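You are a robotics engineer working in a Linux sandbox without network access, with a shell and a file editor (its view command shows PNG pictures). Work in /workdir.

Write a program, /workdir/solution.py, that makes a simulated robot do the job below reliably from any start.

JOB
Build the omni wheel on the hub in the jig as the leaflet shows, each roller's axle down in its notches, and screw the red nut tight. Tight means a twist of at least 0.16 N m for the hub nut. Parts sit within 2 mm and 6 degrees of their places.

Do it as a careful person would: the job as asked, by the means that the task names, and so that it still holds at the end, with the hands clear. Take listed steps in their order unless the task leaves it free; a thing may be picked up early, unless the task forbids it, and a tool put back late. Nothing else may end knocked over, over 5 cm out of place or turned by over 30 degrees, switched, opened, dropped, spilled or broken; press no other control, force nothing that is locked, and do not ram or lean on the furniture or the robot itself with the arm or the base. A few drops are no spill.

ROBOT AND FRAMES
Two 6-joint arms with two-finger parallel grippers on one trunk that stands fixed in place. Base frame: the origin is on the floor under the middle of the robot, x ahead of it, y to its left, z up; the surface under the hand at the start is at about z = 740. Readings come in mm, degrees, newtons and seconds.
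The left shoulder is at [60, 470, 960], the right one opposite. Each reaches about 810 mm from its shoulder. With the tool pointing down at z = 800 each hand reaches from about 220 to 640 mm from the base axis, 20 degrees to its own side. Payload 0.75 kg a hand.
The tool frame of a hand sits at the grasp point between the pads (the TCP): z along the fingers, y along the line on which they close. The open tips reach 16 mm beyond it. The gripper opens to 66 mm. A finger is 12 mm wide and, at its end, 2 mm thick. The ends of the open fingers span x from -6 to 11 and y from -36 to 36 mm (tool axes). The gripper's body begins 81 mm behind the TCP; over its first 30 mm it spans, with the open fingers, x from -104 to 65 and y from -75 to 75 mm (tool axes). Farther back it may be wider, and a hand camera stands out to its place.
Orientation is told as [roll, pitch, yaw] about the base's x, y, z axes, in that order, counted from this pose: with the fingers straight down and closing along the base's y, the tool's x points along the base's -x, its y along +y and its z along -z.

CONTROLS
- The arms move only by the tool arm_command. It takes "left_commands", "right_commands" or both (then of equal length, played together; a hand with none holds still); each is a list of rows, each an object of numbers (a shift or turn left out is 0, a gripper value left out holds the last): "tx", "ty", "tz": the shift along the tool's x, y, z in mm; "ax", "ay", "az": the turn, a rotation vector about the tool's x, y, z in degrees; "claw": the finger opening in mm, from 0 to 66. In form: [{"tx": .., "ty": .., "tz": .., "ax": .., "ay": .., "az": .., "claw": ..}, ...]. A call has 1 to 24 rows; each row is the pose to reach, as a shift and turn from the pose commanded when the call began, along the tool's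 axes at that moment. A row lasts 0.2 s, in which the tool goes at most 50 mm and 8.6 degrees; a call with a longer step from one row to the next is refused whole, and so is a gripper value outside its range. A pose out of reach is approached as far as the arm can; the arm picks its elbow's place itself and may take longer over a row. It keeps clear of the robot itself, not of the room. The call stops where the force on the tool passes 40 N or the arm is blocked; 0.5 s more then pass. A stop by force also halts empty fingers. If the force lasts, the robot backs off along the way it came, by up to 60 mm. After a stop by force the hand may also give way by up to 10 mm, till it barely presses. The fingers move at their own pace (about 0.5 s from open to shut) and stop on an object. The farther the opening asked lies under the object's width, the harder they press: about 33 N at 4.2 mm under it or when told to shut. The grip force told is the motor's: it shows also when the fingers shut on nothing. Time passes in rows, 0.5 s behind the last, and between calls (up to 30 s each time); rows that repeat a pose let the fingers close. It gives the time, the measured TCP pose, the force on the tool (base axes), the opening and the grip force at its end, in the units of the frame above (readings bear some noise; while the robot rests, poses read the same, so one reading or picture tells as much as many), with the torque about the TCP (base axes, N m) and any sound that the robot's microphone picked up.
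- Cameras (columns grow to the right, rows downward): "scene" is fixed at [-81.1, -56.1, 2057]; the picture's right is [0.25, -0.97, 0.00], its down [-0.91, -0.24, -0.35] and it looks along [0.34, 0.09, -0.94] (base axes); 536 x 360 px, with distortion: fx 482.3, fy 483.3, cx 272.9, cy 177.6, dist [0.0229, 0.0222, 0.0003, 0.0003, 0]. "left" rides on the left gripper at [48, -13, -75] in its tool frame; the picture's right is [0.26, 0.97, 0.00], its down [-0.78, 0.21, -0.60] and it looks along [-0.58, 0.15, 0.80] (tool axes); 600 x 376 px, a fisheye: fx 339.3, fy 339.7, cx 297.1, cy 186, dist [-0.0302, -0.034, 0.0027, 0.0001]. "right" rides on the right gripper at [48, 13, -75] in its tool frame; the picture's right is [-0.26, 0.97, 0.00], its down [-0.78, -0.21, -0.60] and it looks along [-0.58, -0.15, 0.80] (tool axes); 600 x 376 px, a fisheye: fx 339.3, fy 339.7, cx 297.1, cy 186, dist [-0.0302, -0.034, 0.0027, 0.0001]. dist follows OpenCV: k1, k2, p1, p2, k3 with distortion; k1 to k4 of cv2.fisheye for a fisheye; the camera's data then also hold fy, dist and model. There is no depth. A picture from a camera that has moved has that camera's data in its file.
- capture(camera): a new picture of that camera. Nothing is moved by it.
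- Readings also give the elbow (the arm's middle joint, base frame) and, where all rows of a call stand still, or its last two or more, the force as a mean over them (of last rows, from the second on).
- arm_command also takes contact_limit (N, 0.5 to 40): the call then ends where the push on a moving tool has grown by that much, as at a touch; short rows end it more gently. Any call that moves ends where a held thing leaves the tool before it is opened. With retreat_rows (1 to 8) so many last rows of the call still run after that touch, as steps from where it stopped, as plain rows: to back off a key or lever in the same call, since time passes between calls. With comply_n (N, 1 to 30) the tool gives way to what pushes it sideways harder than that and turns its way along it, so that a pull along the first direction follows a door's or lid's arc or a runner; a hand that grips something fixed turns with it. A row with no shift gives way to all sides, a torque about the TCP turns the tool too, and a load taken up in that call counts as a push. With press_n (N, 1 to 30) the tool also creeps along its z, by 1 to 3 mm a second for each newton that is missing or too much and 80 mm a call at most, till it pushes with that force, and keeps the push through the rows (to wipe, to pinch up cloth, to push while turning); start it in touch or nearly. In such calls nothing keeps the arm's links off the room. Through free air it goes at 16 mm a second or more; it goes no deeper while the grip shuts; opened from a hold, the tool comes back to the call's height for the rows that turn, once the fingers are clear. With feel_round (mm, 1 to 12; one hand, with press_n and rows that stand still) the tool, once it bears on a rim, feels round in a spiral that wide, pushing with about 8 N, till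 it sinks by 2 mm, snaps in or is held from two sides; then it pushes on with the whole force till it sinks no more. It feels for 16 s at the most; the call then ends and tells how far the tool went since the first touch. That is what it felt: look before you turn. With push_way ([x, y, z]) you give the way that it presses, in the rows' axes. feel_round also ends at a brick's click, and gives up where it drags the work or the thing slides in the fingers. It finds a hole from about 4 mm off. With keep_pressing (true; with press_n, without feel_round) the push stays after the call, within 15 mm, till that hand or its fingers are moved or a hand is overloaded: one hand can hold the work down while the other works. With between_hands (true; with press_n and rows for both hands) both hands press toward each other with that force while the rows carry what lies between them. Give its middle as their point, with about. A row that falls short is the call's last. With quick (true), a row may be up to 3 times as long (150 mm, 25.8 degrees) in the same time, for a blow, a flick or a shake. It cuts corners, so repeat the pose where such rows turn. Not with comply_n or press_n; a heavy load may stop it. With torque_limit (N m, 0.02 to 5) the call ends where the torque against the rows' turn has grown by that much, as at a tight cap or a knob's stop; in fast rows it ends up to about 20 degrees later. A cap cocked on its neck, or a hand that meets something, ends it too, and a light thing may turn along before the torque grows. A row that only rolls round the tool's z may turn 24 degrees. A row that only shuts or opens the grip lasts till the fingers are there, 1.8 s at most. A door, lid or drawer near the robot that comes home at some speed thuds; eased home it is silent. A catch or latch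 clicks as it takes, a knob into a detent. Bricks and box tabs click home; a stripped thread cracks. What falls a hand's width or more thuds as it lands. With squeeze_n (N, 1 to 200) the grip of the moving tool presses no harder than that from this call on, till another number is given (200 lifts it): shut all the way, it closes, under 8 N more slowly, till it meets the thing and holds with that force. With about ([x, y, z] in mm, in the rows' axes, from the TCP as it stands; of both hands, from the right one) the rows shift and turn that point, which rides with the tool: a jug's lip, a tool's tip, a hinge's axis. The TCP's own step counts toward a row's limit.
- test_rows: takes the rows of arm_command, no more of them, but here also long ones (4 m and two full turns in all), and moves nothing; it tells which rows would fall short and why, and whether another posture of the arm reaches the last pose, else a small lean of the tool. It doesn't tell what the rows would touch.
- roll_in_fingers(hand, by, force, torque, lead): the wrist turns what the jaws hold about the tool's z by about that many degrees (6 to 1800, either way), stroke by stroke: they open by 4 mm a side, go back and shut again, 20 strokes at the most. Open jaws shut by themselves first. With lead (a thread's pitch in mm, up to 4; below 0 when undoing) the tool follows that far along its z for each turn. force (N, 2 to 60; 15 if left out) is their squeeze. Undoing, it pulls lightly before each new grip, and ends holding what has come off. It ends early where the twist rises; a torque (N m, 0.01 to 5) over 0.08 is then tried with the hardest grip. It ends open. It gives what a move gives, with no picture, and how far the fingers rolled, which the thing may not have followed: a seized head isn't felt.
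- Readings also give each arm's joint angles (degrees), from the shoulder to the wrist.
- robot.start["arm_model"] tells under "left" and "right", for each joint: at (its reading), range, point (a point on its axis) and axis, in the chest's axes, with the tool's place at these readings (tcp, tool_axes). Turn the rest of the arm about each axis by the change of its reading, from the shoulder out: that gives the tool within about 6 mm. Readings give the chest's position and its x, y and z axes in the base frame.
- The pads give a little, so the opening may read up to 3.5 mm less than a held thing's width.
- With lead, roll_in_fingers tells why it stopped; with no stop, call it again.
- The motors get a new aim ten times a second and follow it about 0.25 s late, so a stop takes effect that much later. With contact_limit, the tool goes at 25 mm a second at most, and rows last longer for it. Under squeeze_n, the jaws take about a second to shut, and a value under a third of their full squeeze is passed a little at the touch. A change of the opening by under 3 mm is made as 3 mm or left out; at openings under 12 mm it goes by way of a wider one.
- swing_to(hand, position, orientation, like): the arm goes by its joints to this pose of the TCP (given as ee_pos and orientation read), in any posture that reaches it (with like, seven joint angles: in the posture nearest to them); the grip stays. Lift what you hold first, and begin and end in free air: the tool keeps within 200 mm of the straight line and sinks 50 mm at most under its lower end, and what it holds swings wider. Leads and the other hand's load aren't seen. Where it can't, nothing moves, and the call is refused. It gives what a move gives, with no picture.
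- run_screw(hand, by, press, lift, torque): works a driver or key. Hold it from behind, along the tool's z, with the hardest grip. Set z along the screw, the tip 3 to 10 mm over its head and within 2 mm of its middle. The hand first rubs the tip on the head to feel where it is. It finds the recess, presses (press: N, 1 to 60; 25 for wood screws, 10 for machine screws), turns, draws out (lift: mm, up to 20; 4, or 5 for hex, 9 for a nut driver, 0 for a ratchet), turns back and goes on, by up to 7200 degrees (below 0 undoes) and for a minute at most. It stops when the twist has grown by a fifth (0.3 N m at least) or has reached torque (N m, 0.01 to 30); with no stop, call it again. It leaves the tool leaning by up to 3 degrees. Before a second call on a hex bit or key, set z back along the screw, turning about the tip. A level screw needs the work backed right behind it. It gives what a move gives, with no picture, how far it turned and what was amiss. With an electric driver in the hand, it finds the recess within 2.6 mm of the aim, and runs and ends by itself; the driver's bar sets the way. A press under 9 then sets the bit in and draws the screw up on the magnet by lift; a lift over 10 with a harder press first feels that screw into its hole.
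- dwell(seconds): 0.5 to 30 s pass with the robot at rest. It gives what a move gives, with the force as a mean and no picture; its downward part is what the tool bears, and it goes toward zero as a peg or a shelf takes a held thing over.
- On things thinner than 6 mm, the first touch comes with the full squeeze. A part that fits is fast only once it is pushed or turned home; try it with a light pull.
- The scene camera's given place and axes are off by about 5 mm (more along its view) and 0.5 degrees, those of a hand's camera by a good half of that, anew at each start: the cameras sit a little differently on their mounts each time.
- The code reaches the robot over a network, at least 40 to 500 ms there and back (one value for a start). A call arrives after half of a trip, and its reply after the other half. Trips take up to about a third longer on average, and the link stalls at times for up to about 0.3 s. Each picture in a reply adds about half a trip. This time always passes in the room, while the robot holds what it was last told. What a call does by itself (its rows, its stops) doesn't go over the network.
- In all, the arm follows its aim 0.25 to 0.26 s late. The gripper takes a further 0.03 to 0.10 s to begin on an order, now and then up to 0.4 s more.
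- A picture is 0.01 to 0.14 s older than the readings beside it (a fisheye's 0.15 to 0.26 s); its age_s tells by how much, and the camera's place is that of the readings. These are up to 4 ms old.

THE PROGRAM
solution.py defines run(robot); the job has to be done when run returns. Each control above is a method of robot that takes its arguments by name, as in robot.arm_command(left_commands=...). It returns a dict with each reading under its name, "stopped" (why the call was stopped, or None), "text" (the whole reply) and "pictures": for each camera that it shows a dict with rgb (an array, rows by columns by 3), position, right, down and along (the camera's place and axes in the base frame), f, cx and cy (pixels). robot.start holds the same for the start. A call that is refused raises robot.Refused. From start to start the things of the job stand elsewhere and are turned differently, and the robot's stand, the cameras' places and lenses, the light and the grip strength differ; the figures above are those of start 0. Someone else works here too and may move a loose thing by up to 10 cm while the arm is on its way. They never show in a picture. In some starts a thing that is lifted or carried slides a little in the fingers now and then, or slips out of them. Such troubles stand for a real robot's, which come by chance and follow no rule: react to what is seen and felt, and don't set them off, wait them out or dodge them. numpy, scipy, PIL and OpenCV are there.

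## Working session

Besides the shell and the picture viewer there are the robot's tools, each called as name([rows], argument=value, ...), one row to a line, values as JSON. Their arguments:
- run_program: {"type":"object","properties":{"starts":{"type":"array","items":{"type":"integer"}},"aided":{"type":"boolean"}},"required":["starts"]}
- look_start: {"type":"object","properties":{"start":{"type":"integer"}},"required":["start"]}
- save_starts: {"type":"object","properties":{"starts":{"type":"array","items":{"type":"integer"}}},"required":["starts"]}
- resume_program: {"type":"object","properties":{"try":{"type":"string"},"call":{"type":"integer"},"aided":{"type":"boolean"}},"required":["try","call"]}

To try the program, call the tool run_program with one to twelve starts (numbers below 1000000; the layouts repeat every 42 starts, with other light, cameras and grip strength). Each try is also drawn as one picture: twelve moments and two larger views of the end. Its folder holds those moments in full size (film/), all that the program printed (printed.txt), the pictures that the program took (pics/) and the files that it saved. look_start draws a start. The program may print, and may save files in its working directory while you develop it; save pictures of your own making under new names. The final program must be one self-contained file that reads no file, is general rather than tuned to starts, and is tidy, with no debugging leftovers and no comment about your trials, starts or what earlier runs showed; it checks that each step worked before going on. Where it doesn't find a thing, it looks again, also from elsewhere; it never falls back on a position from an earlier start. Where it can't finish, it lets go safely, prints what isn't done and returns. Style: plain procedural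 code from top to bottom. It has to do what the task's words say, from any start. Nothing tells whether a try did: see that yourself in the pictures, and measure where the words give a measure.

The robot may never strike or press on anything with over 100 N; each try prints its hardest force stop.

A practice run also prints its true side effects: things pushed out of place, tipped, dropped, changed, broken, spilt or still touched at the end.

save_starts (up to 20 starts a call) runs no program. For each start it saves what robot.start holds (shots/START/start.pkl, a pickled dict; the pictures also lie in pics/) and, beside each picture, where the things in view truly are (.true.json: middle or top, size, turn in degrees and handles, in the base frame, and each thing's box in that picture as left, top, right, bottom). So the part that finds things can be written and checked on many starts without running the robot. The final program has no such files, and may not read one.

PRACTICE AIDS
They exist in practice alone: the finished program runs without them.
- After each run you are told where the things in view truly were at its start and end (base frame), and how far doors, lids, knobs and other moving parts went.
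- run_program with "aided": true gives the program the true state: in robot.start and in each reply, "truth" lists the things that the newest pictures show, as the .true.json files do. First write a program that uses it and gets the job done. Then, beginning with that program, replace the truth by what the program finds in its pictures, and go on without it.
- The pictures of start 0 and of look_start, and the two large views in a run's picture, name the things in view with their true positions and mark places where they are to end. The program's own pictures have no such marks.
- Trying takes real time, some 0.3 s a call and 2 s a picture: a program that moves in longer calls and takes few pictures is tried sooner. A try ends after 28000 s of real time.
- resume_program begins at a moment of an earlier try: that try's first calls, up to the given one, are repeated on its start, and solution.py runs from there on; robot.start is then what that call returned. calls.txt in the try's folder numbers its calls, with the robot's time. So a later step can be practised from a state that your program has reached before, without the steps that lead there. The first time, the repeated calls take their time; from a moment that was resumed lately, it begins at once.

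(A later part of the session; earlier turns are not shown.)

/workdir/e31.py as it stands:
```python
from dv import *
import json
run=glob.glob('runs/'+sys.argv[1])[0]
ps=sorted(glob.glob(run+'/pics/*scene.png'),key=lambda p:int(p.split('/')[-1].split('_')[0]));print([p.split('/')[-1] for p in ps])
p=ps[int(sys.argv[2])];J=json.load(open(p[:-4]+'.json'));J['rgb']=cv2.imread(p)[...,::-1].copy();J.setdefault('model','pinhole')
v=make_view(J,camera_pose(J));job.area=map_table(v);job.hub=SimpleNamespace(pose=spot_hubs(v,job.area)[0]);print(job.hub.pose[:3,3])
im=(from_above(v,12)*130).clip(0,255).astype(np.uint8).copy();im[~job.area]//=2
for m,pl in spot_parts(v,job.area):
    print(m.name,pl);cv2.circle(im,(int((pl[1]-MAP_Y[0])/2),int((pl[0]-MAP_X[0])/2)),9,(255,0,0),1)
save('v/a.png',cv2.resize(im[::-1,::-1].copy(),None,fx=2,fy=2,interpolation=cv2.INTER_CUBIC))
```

View /workdir/v/a.png

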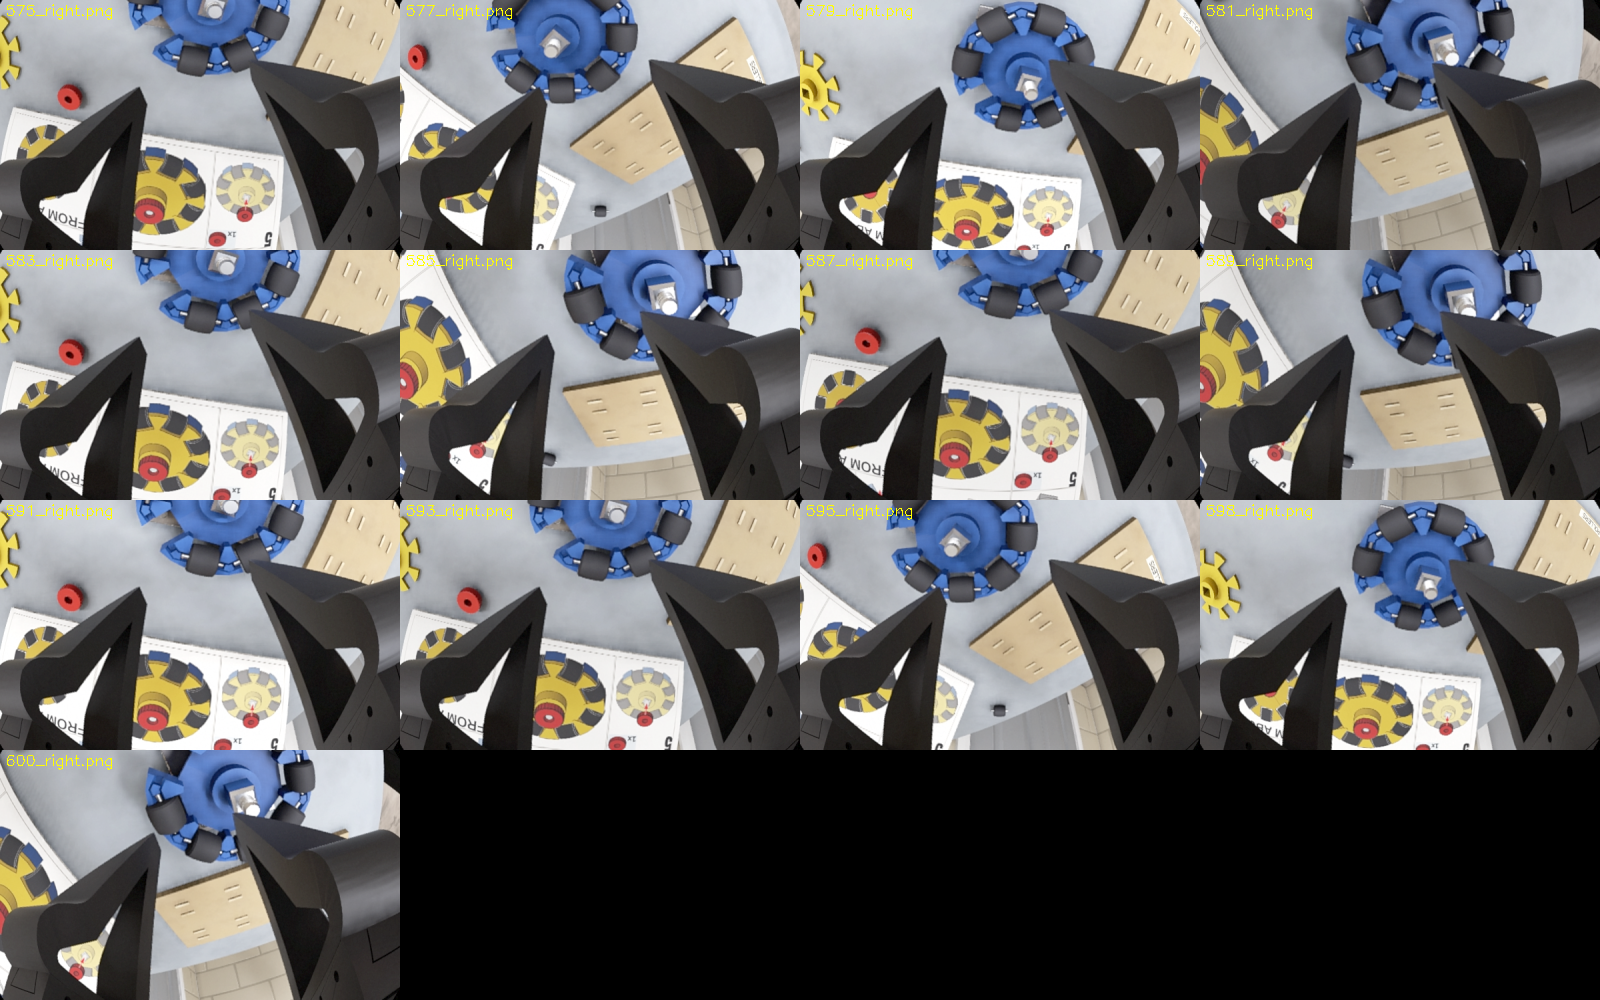

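View /workdir/v/b.png

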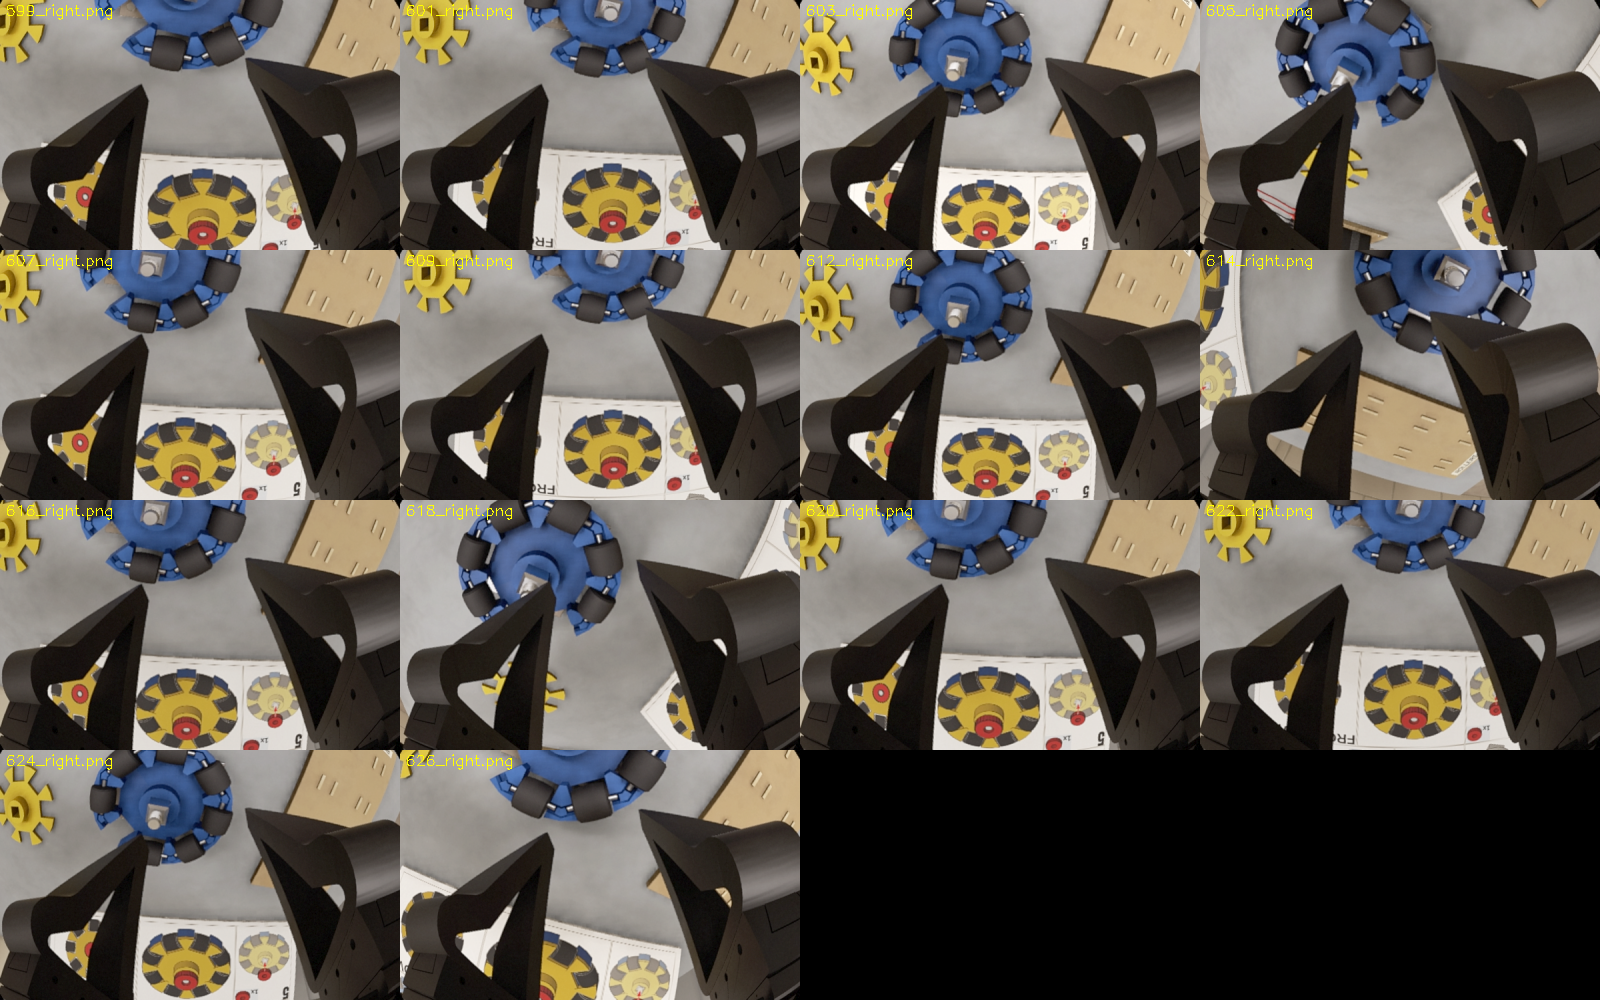

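View /workdir/v/c.png

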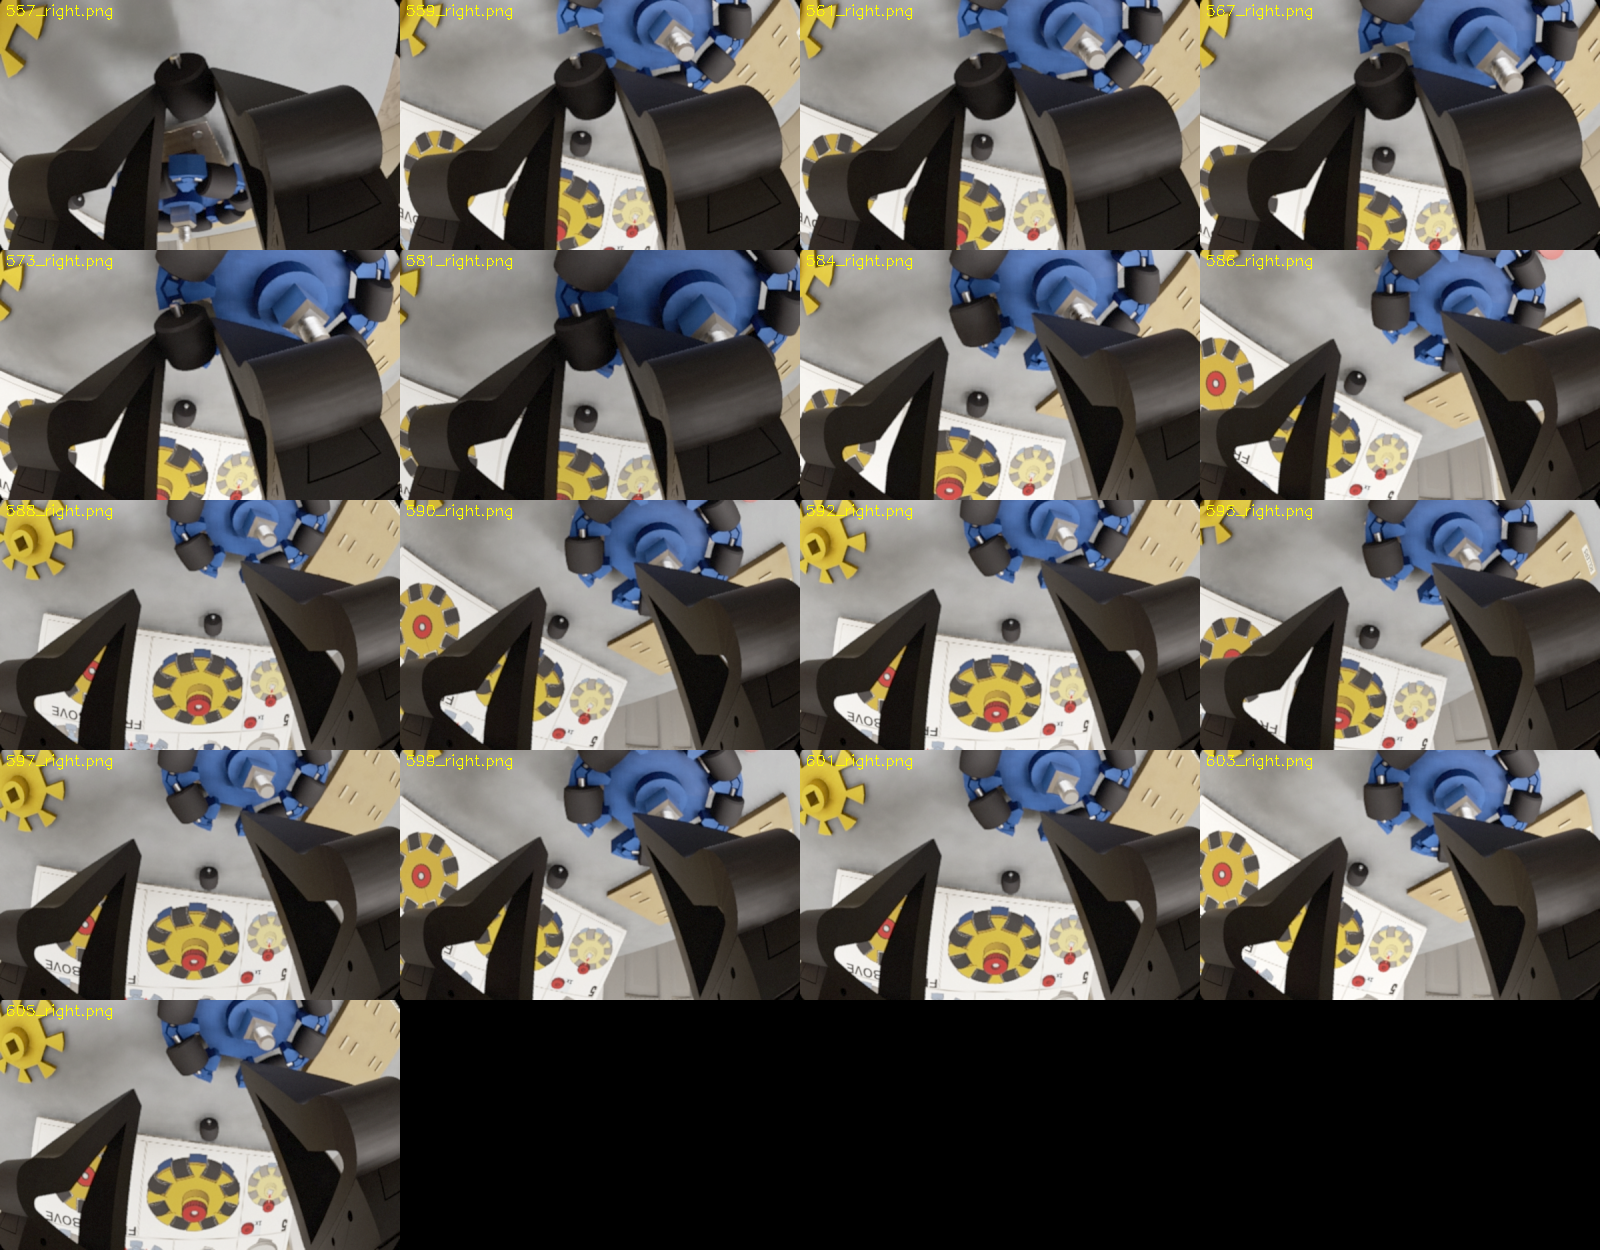

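run_program(starts=[1010,1012,1017], aided=true)

```text
start 1010: the program ran to its end; ended at 691 s after 499 calls; force stops 0; side effects: none; picture: runs/041_start1010/film.png
truly, at the start (base frame, mm): notched plate middle [381.0, -249.0, 747.0], turned -7.0 degrees; star plate middle [529.0, -341.0, 748.0], turned 82.0 degrees; rubber roller middle [356.0, -72.0, 752.0], turned 114.0 degrees; rubber roller middle [584.0, 38.0, 752.0], turned 126.0 degrees; rubber roller middle [388.0, 207.0, 752.0], turned 158.0 degrees; rubber roller middle [657.0, 196.0, 752.0], turned -140.0 degrees; rubber roller middle [562.0, -84.0, 752.0], turned -133.0 degrees; rubber roller middle [499.0, -105.0, 752.0], turned 149.0 degrees; rubber roller middle [489.0, -165.0, 752.0], turned 26.0 degrees; rubber roller middle [313.0, 94.0, 761.0], turned 65.0 degrees; hub nut middle [579.0, -200.0, 747.0], turned 79.0 degrees; wheel hub middle [440.0, -70.0, 782.0], turned -90.0 degrees; parts board middle [430.0, 105.0, 746.0], turned -90.0 degrees; leaflet middle [717.0, -107.0, 873.0], turned -90.0 degrees; red lead middle [393.0, -515.0, 743.0]; red plug middle [487.0, -491.0, 746.0], turned -90.0 degrees
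truly, at the end (base frame, mm): notched plate middle [440.0, -70.0, 779.0], turned -1.0 degrees; star plate middle [529.0, -341.0, 748.0], turned 82.0 degrees; rubber roller middle [490.0, -70.0, 784.0], turned 180.0 degrees; rubber roller middle [441.0, -20.0, 784.0], turned 89.0 degrees; rubber roller middle [439.0, -120.0, 784.0], turned 90.0 degrees; rubber roller middle [657.0, 196.0, 752.0], turned -140.0 degrees; rubber roller middle [405.0, -105.0, 784.0], turned -136.0 degrees; rubber roller middle [390.0, -69.0, 784.0], turned -1.0 degrees; rubber roller middle [475.0, -34.0, 784.0], turned -136.0 degrees; rubber roller middle [405.0, -34.0, 784.0], turned -46.0 degrees; hub nut middle [579.0, -200.0, 747.0], turned 79.0 degrees; wheel hub middle [440.0, -70.0, 782.0], turned -91.0 degrees; parts board middle [430.0, 105.0, 746.0], turned -90.0 degrees; leaflet middle [717.0, -107.0, 873.0], turned -90.0 degrees
ck 1 call 20 t 47
ck 2 call 59 t 92
ck 3 call 92 t 124
ck 4 call 157 t 200
ck 5 call 197 t 251
ck 6 call 235 t 287
ck 7 call 299 t 370
ck 8 call 338 t 421
ck 9 call 403 t 503
Traceback (most recent call last):
  File "solution.py", line 1816, in dev_run
    try: body(Rob(robot))
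         ~~~~^^^^^^^^^^^^
  File "solution.py", line 1836, in body
    steps[k]();checkpoint(k+1)
    ~~~~~~~~^^
  File "solution.py", line 1682, in mount_roller
    bring(ROLLER, empty, seat_roller)
    ~~~~~^^^^^^^^^^^^^^^^^^^^^^^^^^^^
  File "solution.py", line 1523, in bring
    raise Trouble("the %s would not go into place" % model.name)
<run_path>.Trouble: the roller would not go into place

start 1012: the program ran to its end; ended at 814 s after 552 calls; force stops 0; side effects: none; picture: runs/041_start1012/film.png
truly, at the start (base frame, mm): notched plate middle [325.0, -338.0, 747.0], turned -77.0 degrees; star plate middle [480.0, -360.0, 748.0], turned 0.0 degrees; rubber roller middle [417.0, -17.0, 761.0], turned -78.0 degrees; rubber roller middle [339.0, -211.0, 752.0], turned -53.0 degrees; rubber roller middle [565.0, -257.0, 752.0], turned -76.0 degrees; rubber roller middle [281.0, -138.0, 752.0], turned 177.0 degrees; rubber roller middle [565.0, -139.0, 752.0], turned -16.0 degrees; rubber roller middle [482.0, 134.0, 752.0], turned -146.0 degrees; rubber roller middle [386.0, 132.0, 752.0], turned 83.0 degrees; rubber roller middle [579.0, -10.0, 752.0], turned -6.0 degrees; hub nut middle [340.0, -94.0, 747.0], turned -124.0 degrees; parts board middle [409.0, 24.0, 746.0], turned -90.0 degrees; wheel hub middle [440.0, -170.0, 782.0], turned -90.0 degrees; leaflet middle [732.0, -117.0, 873.0], turned -82.0 degrees; red plug middle [486.0, -591.0, 746.0], turned -90.0 degrees; red lead middle [393.0, -615.0, 743.0]
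truly, at the end (base frame, mm): notched plate middle [440.0, -170.0, 779.0], turned -89.0 degrees; star plate middle [480.0, -360.0, 748.0], turned 0.0 degrees; rubber roller middle [490.0, -169.0, 784.0], turned 1.0 degrees; rubber roller middle [475.0, -135.0, 784.0], turned -135.0 degrees; rubber roller middle [406.0, -206.0, 784.0], turned -134.0 degrees; rubber roller middle [281.0, -138.0, 752.0], turned 177.0 degrees; rubber roller middle [440.0, -120.0, 784.0], turned -89.0 degrees; rubber roller middle [404.0, -136.0, 784.0], turned 136.0 degrees; rubber roller middle [440.0, -220.0, 784.0], turned 90.0 degrees; rubber roller middle [391.0, -170.0, 784.0], turned -179.0 degrees; hub nut middle [340.0, -94.0, 747.0], turned -124.0 degrees; wheel hub middle [440.0, -170.0, 782.0], turned -90.0 degrees; parts board middle [409.0, 24.0, 746.0], turned -90.0 degrees; leaflet middle [733.0, -117.0, 873.0], turned -82.0 degrees
ck 1 call 20 t 49
ck 2 call 64 t 105
ck 3 call 100 t 144
ck 4 call 141 t 188
ck 5 call 183 t 242
ck 6 call 234 t 308
ck 7 call 268 t 347
ck 8 call 386 t 513
ck 9 call 458 t 621
Traceback (most recent call last):
  File "solution.py", line 1816, in dev_run
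    try: body(Rob(robot))
         ~~~~^^^^^^^^^^^^
  File "solution.py", line 1836, in body
    steps[k]();checkpoint(k+1)
    ~~~~~~~~^^
  File "solution.py", line 1682, in mount_roller
    bring(ROLLER, empty, seat_roller)
    ~~~~~^^^^^^^^^^^^^^^^^^^^^^^^^^^^
  File "solution.py", line 1523, in bring
    raise Trouble("the %s would not go into place" % model.name)
<run_path>.Trouble: the roller would not go into place

start 1017: the program ran to its end; ended at 995 s after 466 calls; force stops 0; side effects: none; picture: runs/041_start1017/film.png
truly, at the start (base frame, mm): notched plate middle [376.0, -243.0, 747.0], turned -118.0 degrees; star plate middle [549.0, -228.0, 748.0], turned 18.0 degrees; rubber roller middle [378.0, -89.0, 752.0], turned 143.0 degrees; rubber roller middle [636.0, 29.0, 752.0], turned -84.0 degrees; rubber roller middle [466.0, 68.0, 752.0], turned 88.0 degrees; rubber roller middle [422.0, 267.0, 752.0], turned 147.0 degrees; rubber roller middle [445.0, -128.0, 752.0], turned -3.0 degrees; rubber roller middle [621.0, 3.0, 752.0], turned 24.0 degrees; rubber roller middle [641.0, 266.0, 752.0], turned 129.0 degrees; rubber roller middle [335.0, 131.0, 752.0], turned 56.0 degrees; hub nut middle [399.0, -5.0, 747.0], turned 151.0 degrees; wheel hub middle [490.0, -20.0, 782.0], turned -90.0 degrees; red lead middle [443.0, -465.0, 743.0]; red plug middle [536.0, -441.0, 746.0], turned -90.0 degrees; parts board middle [515.0, 144.0, 746.0], turned -91.0 degrees; red plug middle [536.0, -489.0, 746.0], turned -90.0 degrees
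truly, at the end (base frame, mm): notched plate middle [490.0, -20.0, 779.0], turned -180.0 degrees; star plate middle [549.0, -228.0, 748.0], turned 18.0 degrees; rubber roller middle [490.0, -70.0, 784.0], turned 90.0 degrees; rubber roller middle [648.0, -20.0, 752.0], turned 99.0 degrees; rubber roller middle [454.0, 15.0, 784.0], turned 135.0 degrees; rubber roller middle [439.0, -19.0, 784.0], turned 0.0 degrees; rubber roller middle [525.0, -55.0, 784.0], turned -45.0 degrees; rubber roller middle [454.0, -55.0, 784.0], turned -135.0 degrees; rubber roller middle [490.0, 30.0, 784.0], turned 90.0 degrees; rubber roller middle [524.0, 16.0, 784.0], turned 45.0 degrees; hub nut middle [399.0, -5.0, 747.0], turned 151.0 degrees; black lead middle [438.0, -570.0, 743.0]; red lead middle [443.0, -465.0, 743.0]; black plug middle [537.0, -594.0, 746.0], turned -90.0 degrees
ck 1 call 20 t 56
ck 2 call 108 t 238
ck 3 call 147 t 308
ck 4 call 206 t 412
ck 5 call 242 t 480
ck 6 call 301 t 595
ck 7 call 349 t 681
ck 8 call 383 t 733
ck 9 call 416 t 785
Traceback (most recent call last):
  File "solution.py", line 1816, in dev_run
    try: body(Rob(robot))
         ~~~~^^^^^^^^^^^^
  File "solution.py", line 1836, in body
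    steps[k]();checkpoint(k+1)
    ~~~~~~~~^^
  File "solution.py", line 1682, in mount_roller
    bring(ROLLER, empty, seat_roller)
    ~~~~~^^^^^^^^^^^^^^^^^^^^^^^^^^^^
  File "solution.py", line 1523, in bring
    raise Trouble("the %s would not go into place" % model.name)
<run_path>.Trouble: the roller would not go into place
```

```bash
cd /workdir; for s in 1010 1012; do echo == $s; sed -n '/checkpoint 9/,$p' runs/041_start$s/log.txt | grep -v nudge | cut -c1-170 | head -48; done
```

```text
== 1010
 403   503 === checkpoint 9
 403   503 locate roller
 403   503  examine roller[284. -72. 752.] 50
 404   508   travel right <[280.3 -78.4 816.9] y-120.0 t5.0> err [1.1 1.7 1.8] [ 0.3 -0.1 -0. ] j [60. 39. 88. -1. 47. -2.] True
 405   508   fit roller #405 0 0.00 d [-28.  30.  16.] own [12.  39.2 16. ] rot [ 0.  0. -0.]
 405   508  -> False
 405   508  survey
 407   517   travel right <[ 172.5 -589.  1009.5] y131.5 t1.6> err [ 0.3 -0.3  2.6] [-0.3 -0.3  0.1] j [-45. -25. 120.   0.  85.  -0.] True
 408   517  examine roller[ 446. -112.  752.] 75
 410   525   travel right <[ 433.4 -119.3  841.4] y-150.0 t5.0> err [-1.1  0.2 -0.1] [-0.3  0.3  0. ] j [43. 47. 68. -2. 59. 11.] True
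 411   525   fit roller #411 18 1.00 d [  6.9   1.9 -16.1] own [  1.2  -7.1 -16.1] rot [-0.1 -0.  -4.1]
 411   525   fit roller #411 20 1.00 d [  6.8   1.8 -15.2] own [-5.9 13.7 -7.6] rot [ 7.6  0.  -4.2]
 411   525   fit roller #411 18 1.00 d [-0.6  0.5  0.4] own [0.5 0.6 0.4] rot [-0.1 -0.  -0.5]
 411   525   fit roller #411 18 1.00 d [-1.2  1.   0.5] own [1.1 1.1 0.5] rot [-0.1 -0.  -1. ]
 411   525   fit roller #411 18 1.00 d [-1.7  1.5  0.7] own [1.6 1.6 0.7] rot [-0.1 -0.  -1.3]
 411   525   fit roller #411 15 1.00 d [-0.6  0.2  0. ] own [ 0.6 -0.2  0. ] rot [ 0.6 -0.  -2. ]
 411   525   fit roller #411 15 1.00 d [-0.9  0.7 -0.4] own [ 0.8 -0.8 -0.4] rot [ 0.5 -0.  -2.3]
 411   525   fit roller #411 15 1.00 d [-1.3  1.3 -0.3] own [ 1.2 -1.3 -0.3] rot [ 0.5 -0.  -2.5]
 411   525   fit roller #411 18 1.00 d [-0.6  0.5  0.3] own [0.5 0.6 0.3] rot [-0.1 -0.  -0.5]
 411   525   fit roller #411 18 1.00 d [-1.2  1.   0.5] own [1.1 1.1 0.5] rot [-0.1 -0.  -1. ]
 411   525   fit roller #411 18 1.00 d [-1.7  1.6  0.6] own [1.6 1.6 0.6] rot [-0.1  0.  -1.2]
 411   525   fit roller #411 15 1.00 d [-0.6  0.2  0. ] own [ 0.6 -0.2  0. ] rot [ 0.6 -0.  -2. ]
 411   525   fit roller #411 15 1.00 d [-0.7  0.7 -0.5] own [ 0.7 -0.8 -0.5] rot [ 0.6 -0.  -2.2]
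 411   525   fit roller #411 15 1.00 d [-1.3  1.3 -0.3] own [ 1.2 -1.3 -0.3] rot [ 0.5 -0.  -2.5]
 411   525   fit roller #411 0 0.00 d [18. 20. -8.] own [ 21.8 -15.8  -8. ] rot [ 0.  0. -0.]
 411   525  -> True
 411   525 -> roller[ 453. -110.  752.]
 411   525 plan_move roller[ 453. -110.  752.] [.] -> plan(right 4.7 w28 None)
 411   525 take roller[ 453. -110.  752.] plan(right 4.7 w28 None)
 412   536  travel right <[ 460.7 -139.8  790.8] y124.0 t34.7> err [1.1 0.8 1.4] [-0.2  0.   0.2] j [27. 56. 72. 44. 53. 55.] True
 413   536  fit roller #413 14 0.37 d [ 6.7 15.  19.1] own [-25.1  -0.3   1.7] rot [-0.9 -0.  21.9]
 413   536  fit roller #413 0 0.00 d [-14.  18. -16.] own [  2.9   9.2 -26.1] rot [0. 0. 0.]
 413   536  fit roller #413 12 0.67 d [0.7 3.9 2. ] own [-3.9  1.  -1.9] rot [ 0.6 -0.   5.2]
 413   536  fit roller #413 13 0.57 d [ 3.2  1.  -0.1] own [-0.5  3.3 -0.4] rot [-0.4 -0.   7.9]
 413   536  fit roller #413 16 0.67 d [-2.1 -3.2 12.5] own [-8.2 -3.7  9.5] rot [ 0.8 -0.  -0.7]
 413   536  fit roller #413 0 0.00 d [0. 5. 0.] own [-1.   4.9 -0.6] rot [ 0. -0. -0.]
 413   536  fit roller #413 18 0.95 d [0.2 1.3 1.9] own [-1.5  1.1  1.3] rot [-0.2  0.   2.5]
 413   536  fit roller #413 18 0.72 d [-1.9 -6.5 17.5] own [-14.6  -8.2   8.6] rot [ 0.1 -0.   2.1]
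 413   536  fit roller #413 11 0.85 d [0.3 1.4 1.1] own [-1.7  0.4 -0.4] rot [ 0.9  0.  -4.2]
 413   536  fit roller #413 12 0.60 d [ 2.5  1.  -0.1] own [-0.2  2.7 -0.1] rot [-0.2 -0.   1.7]
 413   536  fit roller #413 12 0.46 d [-2.1 -3.  11. ] own [-7.1 -3.5  8.4] rot [-0.  -0.   1.6]
 413   536  fit roller #413 0 0.00 d [0. 4. 0.] own [-0.8  3.9 -0.5] rot [ 0. -0. -0.]
 413   536  fit roller #413 7 0.41 d [0.3 2.9 0.7] own [0.7 1.7 2.4] rot [ 0.2 -0.  -5.4]
 413   536  fit roller #413 10 0.48 d [0.2 0.9 2. ] own [-1.1  0.3  1.8] rot [-0.2  0.  -3.3]
 413   536 -> False
 413   536 locate roller
 413   536  examine roller[ 453. -110.  752.] 50
 414   542   travel right <[ 443.1 -118.2  816.1] y179.6 t10.0> err [0.8 0.3 0.7] [ 0.1  0.1 -0.5] j [42. 48. 72.  0. 49. 39.] True
== 1012
 458   621 === checkpoint 9
 458   621 locate roller
 458   621  examine roller[ 252. -326.  752.] 50
 459   625   travel right <[ 254.6 -330.9  817.1] y-149.9 t5.0> err [1.8 1.1 1. ] [ 0.1 -0.2 -0.1] j [ 31.  11. 133.   6.  37. -11.] True
 460   625   fit roller #460 0 0.00 d [28.  2. 16.] own [27.8 -3.9 16. ] rot [0. 0. 0.]
 460   625  -> False
 460   625  survey
 462   632   travel right <[ 181.3 -578.8 1009.9] y128.1 t1.6> err [ 1.3 -0.3  3.5] [-0.4 -0.3  0.1] j [-45. -25. 119.  -0.  85.   0.] True
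 463   632  examine roller[ 456. -208.  752.] 75
 465   641   travel right <[ 443.4 -215.3  841.4] y-150.0 t5.0> err [-0.8 -0.3  0.1] [-0.1  0.2 -0.1] j [33. 36. 87. -1. 51. -3.] True
 466   641   fit roller #466 19 1.00 d [ 3.7  4.  -7.7] own [ 3.6 -4.1 -7.7] rot [-0.1  0.  -4.4]
 466   641   fit roller #466 21 1.00 d [ 3.5  3.9 -6.9] own [-5.2  6.7 -1.7] rot [ 7.7 -0.  -4.6]
 466   641   fit roller #466 19 1.00 d [-0.3 -0.1  0.6] own [-0.1  0.3  0.6] rot [-0.1  0.  -0.1]
 466   641   fit roller #466 20 1.00 d [-0.8  0.4  0.9] own [0.5 0.8 0.9] rot [-0.   0.  -0.2]
 466   641   fit roller #466 19 1.00 d [-1.3  1.   0.9] own [1.  1.3 0.9] rot [-0.2  0.  -0.8]
 466   641   fit roller #466 16 1.00 d [ 0.4 -0.3 -0. ] own [-0.4  0.3 -0. ] rot [ 0.2 -0.  -1.3]
 466   641   fit roller #466 16 1.00 d [-0.2  0.2  0.2] own [ 0.2 -0.2  0.2] rot [ 0.2 -0.  -1.6]
 466   641   fit roller #466 16 1.00 d [-0.5  0.8 -0.1] own [ 0.5 -0.8 -0.1] rot [ 0.3 -0.  -2.1]
 466   641   fit roller #466 19 1.00 d [-0.3 -0.1  0.7] own [-0.1  0.3  0.7] rot [-0.1  0.  -0.2]
 466   641   fit roller #466 19 1.00 d [-0.7  0.5  0.6] own [0.5 0.7 0.6] rot [-0.1  0.  -0.5]
 466   641   fit roller #466 19 1.00 d [-1.3  1.   0.8] own [1.  1.3 0.8] rot [-0.1  0.  -0.9]
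 466   641   fit roller #466 16 1.00 d [ 0.3 -0.3  0. ] own [-0.3  0.3  0. ] rot [ 0.2 -0.  -1.4]
 466   641   fit roller #466 16 1.00 d [-0.2  0.2  0.2] own [ 0.2 -0.2  0.2] rot [ 0.2 -0.  -1.7]
 466   641   fit roller #466 16 1.00 d [-0.5  0.8 -0.1] own [ 0.5 -0.8 -0.1] rot [ 0.2 -0.  -2. ]
 466   641   fit roller #466 0 0.00 d [16. 22. -8.] own [ -5.7 -26.6  -8. ] rot [ 0.  0. -0.]
 466   641  -> True
 466   641 -> roller[ 456. -205.  752.]
 466   641 plan_move roller[ 456. -205.  752.] [.] -> plan(right 7.7 w28 None)
 466   641 take roller[ 456. -205.  752.] plan(right 7.7 w28 None)
 467   653  travel right <[ 468.9 -223.6  795.7] y132.5 t23.9> err [-1.3 -0.3  0.6] [-0.6  0.2 -0.1] j [21. 51. 73. 23. 65. 51.] True
 468   653  fit roller #468 2 0.18 d [ 1.5 10.  16. ] own [-11.3   1.8  15.1] rot [-0.   0.  -0.4]
 468   653  fit roller #468 17 0.85 d [7.9 2.7 0.9] own [-0.8  5.5  6.3] rot [1.3 0.  2.8]
 468   653  fit roller #468 0 0.00 d [ 5. -5.  0.] own [6.8 1.7 0.6] rot [ 0. -0.  0.]
 468   653  fit roller #468 5 0.33 d [ 3.2 -4.3  0.2] own [5.3 0.6 0.6] rot [ 0.1 -0.  -3.1]
 468   653  fit roller #468 7 0.58 d [ 0.1 -5.   0.1] own [4.2 2.5 0.5] rot [-0.1  0.  -0. ]
 468   653  fit roller #468 0 0.00 d [0. 0. 0.] own [0. 0. 0.] rot [ 0. -0. -0.]
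 468   653  fit roller #468 6 0.50 d [ 0.6 -4.4 -0.1] own [ 2.6 -3.5  0.1] rot [ 0.3 -0.  -0.8]
 468   653  fit roller #468 6 0.55 d [-0.2 -4.2  0. ] own [ 1.8 -3.8  0.2] rot [ 0.2 -0.  -2.5]
 468   653  fit roller #468 0 0.00 d [-1.  0.  0.] own [-0.5 -0.9 -0. ] rot [ 0. -0.  0.]
 468   653  fit roller #468 0 0.00 d [-1. -1.  0.] own [ 0.3 -1.4  0. ] rot [ 0. -0.  0.]
 468   653  fit roller #468 8 0.80 d [ 0.7 -2.3 -0.2] own [2.3 0.7 0. ] rot [ 1.  -0.1 -2.7]
 468   653  fit roller #468 0 0.00 d [0. 0. 0.] own [0. 0. 0.] rot [ 0. -0. -0.]
 468   653  fit roller #468 8 0.67 d [ 0.2 -1.2 -0.1] own [ 0.4 -1.1 -0.1] rot [-0.8 -0.   3.9]
 468   653  fit roller #468 9 0.75 d [-0.6 -1.3 -0.3] own [-0.3 -1.4 -0.3] rot [0.1 0.  1.4]
 468   653 -> False
 468   653 locate roller
 468   653  examine roller[ 456. -205.  752.] 50
 469   658   travel right <[ 446.2 -212.7  816.1] y179.6 t10.0> err [1.3 0.8 0.4] [-0.1  0.2 -0.4] j [32. 38. 90.  3. 42. 23.] True
```

```bash
cd /workdir && python3 e31.py 041_start1010 -1 && cp v/a.png v/b.png && python3 e31.py 041_start1012 -1 && python3 - <<'E'
import cv2,numpy as np
a,b=cv2.imread('/workdir/v/b.png'),cv2.imread('/workdir/v/a.png')
cv2.imwrite('/workdir/v/a.png',cv2.resize(np.vstack([a,b]),None,fx=.75,fy=.75,interpolation=cv2.INTER_AREA))
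E
```

```text
['000_scene.png', '006_scene.png', '027_scene.png', '452_scene.png']
[329.02 102.45 739.99]
notched plate [444. -40. 740.]
star plate [ 512. -328.  740.]
nut [ 572. -190.  740.]
roller [650. 206. 752.]
roller [390. -18. 752.]
roller [ 446. -112.  752.]
roller [ 412. -110.  752.]
roller [504. -20. 752.]
roller [394. -80. 752.]
roller [646. 186. 752.]
roller [284. -54. 752.]
roller [450.  42. 752.]
roller [490.  28. 752.]
roller [ 394. -100.  752.]
['000_scene.png', '006_scene.png', '027_scene.png', '511_scene.png']
[477.67 -37.75 740.  ]
notched plate [ 454. -136.  740.]
star plate [ 488. -352.  740.]
nut [342. -74. 740.]
roller [490. -74. 752.]
roller [ 398. -114.  752.]
roller [ 254. -318.  752.]
roller [ 456. -208.  752.]
roller [ 508. -110.  752.]
roller [ 422. -206.  752.]
roller [ 276. -192.  752.]
roller [412. -74. 752.]
roller [ 304. -258.  752.]
roller [ 282. -138.  752.]
roller [ 410. -190.  752.]
```

View /workdir/v/a.png

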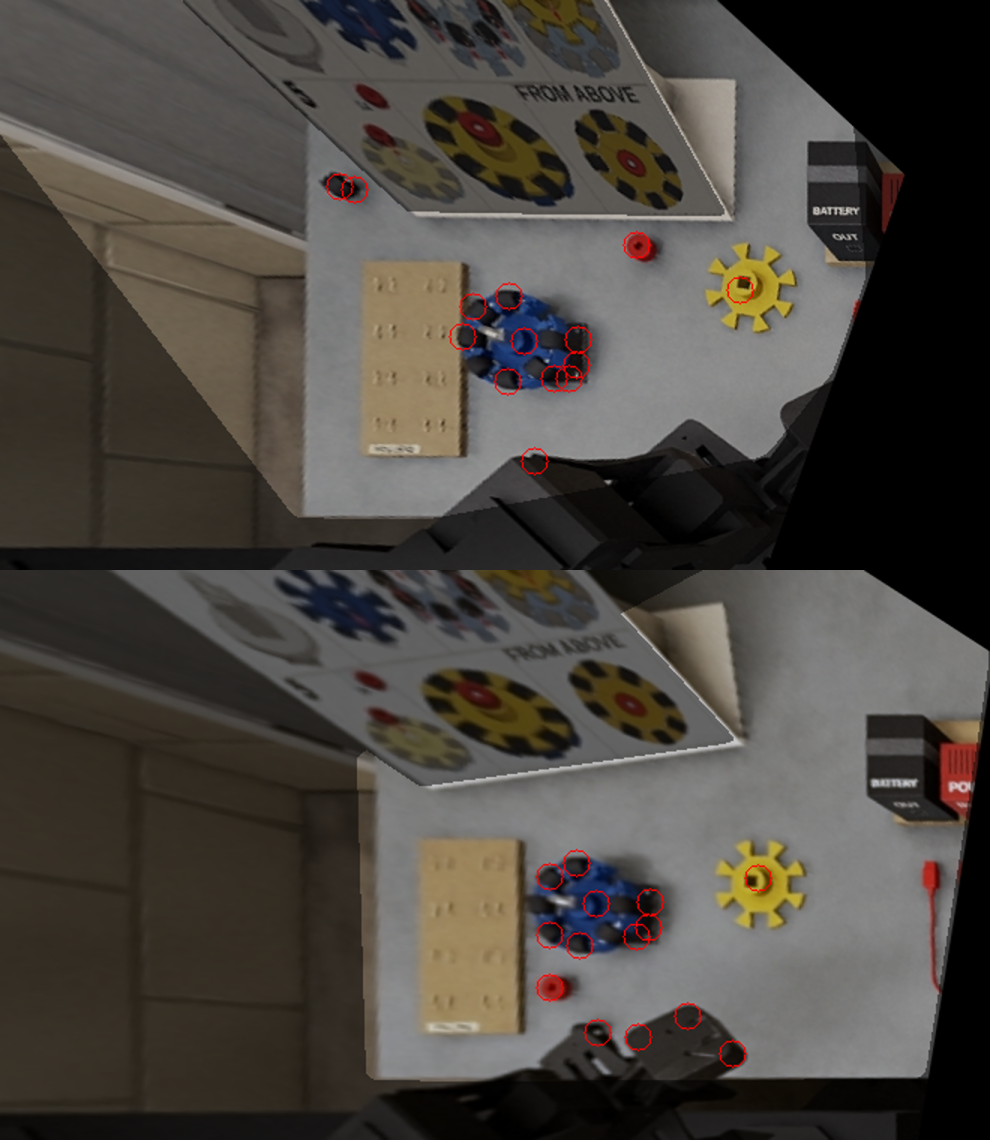

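```bash
cd /workdir && sed -n '/checkpoint 1/,/checkpoint 2/p' runs/041_start1017/log.txt | grep -v -e nudge -e ' fit ' | cut -c1-150 | head -90; echo ....;  sed -n '/checkpoint 9/,$p' runs/041_start1017/log.txt | grep -v -e nudge -e ' fit ' | cut -c1-150 | head -30
```

```text
  20    56 === checkpoint 1
  20    56 fetch_from_behind_hub
  20    56  examine roller[638.  22. 752.] 50
  22    66   travel left <[604.9  42.1 804.6] y114.8 t35.0> err [-2.5  1.4 -2. ] [ 0.4  0.5 -0.1] j [-38.  70.  38.   5.  38.  20.] True
  23    66  -> True
  23    66  take roller[624.  -2. 752.] plan(right 12.2 w24 None)
  25    79   travel left <[ 180.4  578.9 1011.9] y-133.8 t1.4> err [0.9 0.6 1.1] [ 0.2 -0.1 -0.1] j [ 45. -25. 120.   0.  85.  -0.] True
  27    88   travel right <[599.4 -30.4 793.5] y-134.9 t45.4> err [-2.7 -0.2 -4.6] [-0.6  0.6  0. ] j [ 37.  70.  46.  28.  21. -28.] True
  29    92   travel right <[605.  -35.3 789.4] y-136.8 t45.2> err [-2.4  0.6 -1.4] [-0.1  0.3  0.2] j [ 37.  70.  46.  23.  20. -23.] True
  31    97   travel right <[602.9 -47.2 788.4] y-129.5 t46.9> err [-0.1 -1.3 -1.7] [-0.4  0.1 -0.2] j [ 32.  70.  47.  50.  28. -56.] True
  35   104   glide right [616.7 -23.8 755.2] [ 0.5  0.5 -0.7] 8 -> 7.6
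  39   109   glide right [616.7 -23.8 755.2] [ 0.5  0.5 -0.7] 0.3 -> -0.7
  40   112   set_claw right 0 -> None
  41   114   set_claw right 42.5 -> None
  42   116   move_straight right [-15.5 -14.7  21.1] -> True
  42   116  -> False
  42   116  examine roller[619. -22. 752.] 50
  43   120   travel right <[591.3 -48.8 804.5] y-153.1 t35.0> err [ 0.1 -0.6 -1.2] [-0.2  0.1 -0.1] j [37. 68. 42. 11. 35.  3.] True
  44   120  -> True
  44   120  take roller[625.  -9. 752.] plan(right 9.7 w24 None)
  45   132   travel right <[598.4 -32.8 794.9] y-133.4 t43.3> err [ 1.2 -0.4  0.7] [-0.1  0.  -0.1] j [ 38.  69.  45.  10.  22. -11.] True
  51   141   glide right [624.6 -13.  755.3] [ 0.5  0.5 -0.7] 8 -> 8.4
  54   145   glide right [624.6 -13.  755.3] [ 0.5  0.5 -0.7] 0.3 -> 0.3
  55   148   set_claw right 0 -> None
  56   150   move_straight right [ 0.  0. 25.] -> True
  57   150  -> True
  57   150  put_down right <[330.   0. 752.] y48.0 t0.0>
  58   155   travel right <[335.5   0.5 789.6] y-119.3 t18.1> err [1.4 0.9 0.5] [-0.1 -0.3 -0.1] j [ 52.  61.  54.  23.  65. -17.] True
  64   163   glide right [330.   0. 752.] [-0. -0. -1.] -14 -> 2.3
  64   163   let_go right
  65   164    set_claw right 40.2 -> None
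  66   167    move_straight right [ 0.  0. 32.] -> True
  66   167 locate notched plate
  66   167  examine notched plate[ 372. -256.  740.] 80
  67   171   travel right <[ 358.2 -264.   834.3] y-150.0 t5.0> err [2.6 2.  1. ] [ 0.3 -0.4  0. ] j [ 34.  24. 108.   4.  43.   3.] True
  68   171  -> True
  68   171 -> notched plate[ 377. -250.  740.]
  68   171 plan_move notched plate[ 377. -250.  740.] [.] -> plan(right 1.2 w34 <[491.2 -27.  771.8] y0.7 t0.0>)
  68   171 rehearse plan(right 1.2 w34 <[491.2 -27.  771.8] y0.7 t0.0>)
  69   177  travel right <[481.7 -35.1 869.3] y-139.3 t15.0> err [-1.3 -3.1 -3.3] [-0.6  0.6 -0.2] j [46. 58. 43.  2. 64.  7.] True
  71   180  travel right <[488.2 -29.6 837.4] y-139.3 t15.0> err [-0.6 -2.1 -2.1] [-0.5  0.5  0. ] j [46. 63. 39.  2. 63.  6.] True
  72   180 -> True
  72   180 take notched plate[ 377. -250.  740.] plan(right 1.2 w34 <[491.2 -27.  771.8] y0.7 t0.0>)
  73   186  travel right <[ 378.5 -258.9  797.9] y-78.7 t14.2> err [3.1 0.7 2.6] [ 0.1 -0.6  0.2] j [ 26.  33. 104.  26.  41. -93.] True
  75   189  travel right <[ 381.2 -256.4  792.1] y-78.9 t14.3> err [3.6 0.  2. ] [ 0.2 -0.4  0.1] j [ 26.  34. 105.  26.  39. -94.] True
  80   195  glide right [ 380.9 -248.8  747.4] [-0.   0.2 -1. ] 8 -> 7.2
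  83   199  glide right [ 380.9 -248.8  747.4] [-0.   0.2 -1. ] 0.3 -> -0.6
  84   202  set_claw right 0 -> None
  85   204  move_straight right [ 0.  0. 25.] -> True
  86   204 -> True
  86   204 seat_plate notched plate[ 380. -250.  764.] plan(right 1.2 w34 <[491.2 -27.  771.8] y0.7 t0.0>)
  87   210  travel right <[491.2 -26.9 849.4] y-139.2 t15.1> err [-0.5 -0.9 -4. ] [-0.1  0.4  0.1] j [46. 64. 36.  2. 65.  6.] True
  95   220  glide right [491.2 -27.  771.8] [-0. -0. -1.] 31.5 -> 32.2
 104   231  glide right [491.2 -27.  771.8] [-0. -0. -1.] 0.5 -> 0.4
 104   231  let_go right
 105   233   set_claw right 52.6 -> None
 106   235   move_straight right [ 0.  0. 32.] -> True
 106   235  plate_is_down right notched plate[491. -27. 772.] 1.4
 107   238   travel right <[479.6 -47.  856.8] y-120.0 t15.0> err [-0.1  1.5 -0.3] [0.2 0.1 0.2] j [ 43.  58.  46.   8.  62. -18.] True
 108   238  -> True
 108   238 -> True
 108   238 === checkpoint 2
....
 416   785 === checkpoint 9
 416   785 locate roller
 416   785 -> roller[651. -27. 752.]
 416   785 plan_move roller[651. -27. 752.] [.] -> plan(left inf w24 <[541.1 -26.4 783.3] y0.7 t0.0>)
 416   785 survey
 418   797  travel right <[ 181.1 -595.2 1007.5] y136.8 t3.4> err [0.4 0.8 1.3] [-0.3 -0.4  0.3] j [-45. -25. 120.   0.  85.  -0.] True
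 419   797 locate roller
 419   797 -> roller[651. -27. 752.]
 419   797 plan_move roller[651. -27. 752.] [.] -> plan(left inf w24 <[541.1 -26.4 783.3] y0.7 t0.0>)
 419   797 survey
 420   797 locate roller
 420   797 -> roller[651. -27. 752.]
 420   797 plan_move roller[651. -27. 752.] [.] -> plan(left inf w24 <[541.1 -26.4 783.3] y0.7 t0.0>)
 420   797 survey
 421   797 locate roller
 421   797  examine roller[ 626. -440.  752.] 50
 422   812   travel right <[ 598.6 -440.   885.4] y-180.0 t5.0> err [1.6 0.6 2.6] [ 0.1 -0.3  0.2] j [ 3. 50. 52.  3. 74.  4.] True
 423   812  -> False
 423   812  survey
 424   822   travel right <[ 181.1 -595.2 1007.5] y136.8 t3.4> err [1.2 0.3 1.8] [-0.1 -0.3  0.3] j [-45. -25. 120.   0.  85.  -0.] True
 425   822  examine roller[642. 310. 752.] 75
 426   829   travel left <[593.8 310.  906.3] y-180.0 t10.0> err [-2.3 -0.7 -1.7] [0.  0.6 0.1] j [-16.  49.  53.   2.  71. -16.] True
 427   829  -> False
 427   829  survey
 428   839   travel left <[ 181.2  578.9 1010.7] y-134.3 t1.5> err [-0.7  0.6  1.3] [ 0.1 -0.1 -0.1] j [ 45. -25. 120.  -0.  85.   0.] True
 429   839 -> roller[651. -27. 752.]
 429   839 plan_move roller[651. -27. 752.] [.] -> plan(left inf w24 <[541.1 -26.4 783.3] y0.7 t0.0>)
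 429   839 survey
 430   839 locate roller
 430   839 -> roller[651. -27. 752.]
```

save_starts(starts=[2000,2001,2002,2003,2004,2005,2006,2007,2008,2009,2010,2011,2012,2013,2014,2015,2016,2017,2018,2019])

```text
shots/2000: start.pkl, pics/000_scene.true.json, pics/000_right.true.json, pics/000_left.true.json
shots/2001: start.pkl, pics/000_scene.true.json, pics/000_right.true.json, pics/000_left.true.json
shots/2002: start.pkl, pics/000_scene.true.json, pics/000_right.true.json, pics/000_left.true.json
shots/2003: start.pkl, pics/000_scene.true.json, pics/000_right.true.json, pics/000_left.true.json
shots/2004: start.pkl, pics/000_scene.true.json, pics/000_right.true.json, pics/000_left.true.json
shots/2005: start.pkl, pics/000_scene.true.json, pics/000_right.true.json, pics/000_left.true.json
shots/2006: start.pkl, pics/000_scene.true.json, pics/000_right.true.json, pics/000_left.true.json
shots/2007: start.pkl, pics/000_scene.true.json, pics/000_right.true.json, pics/000_left.true.json
shots/2008: start.pkl, pics/000_scene.true.json, pics/000_right.true.json, pics/000_left.true.json
shots/2009: start.pkl, pics/000_scene.true.json, pics/000_right.true.json, pics/000_left.true.json
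shots/2010: start.pkl, pics/000_scene.true.json, pics/000_right.true.json, pics/000_left.true.json
shots/2011: start.pkl, pics/000_scene.true.json, pics/000_right.true.json, pics/000_left.true.json
shots/2012: start.pkl, pics/000_scene.true.json, pics/000_right.true.json, pics/000_left.true.json
shots/2013: start.pkl, pics/000_scene.true.json, pics/000_right.true.json, pics/000_left.true.json
shots/2014: start.pkl, pics/000_scene.true.json, pics/000_right.true.json, pics/000_left.true.json
shots/2015: start.pkl, pics/000_scene.true.json, pics/000_right.true.json, pics/000_left.true.json
shots/2016: start.pkl, pics/000_scene.true.json, pics/000_right.true.json, pics/000_left.true.json
shots/2017: start.pkl, pics/000_scene.true.json, pics/000_right.true.json, pics/000_left.true.json
shots/2018: start.pkl, pics/000_scene.true.json, pics/000_right.true.json, pics/000_left.true.json
shots/2019: start.pkl, pics/000_scene.true.json, pics/000_right.true.json, pics/000_left.true.json
```

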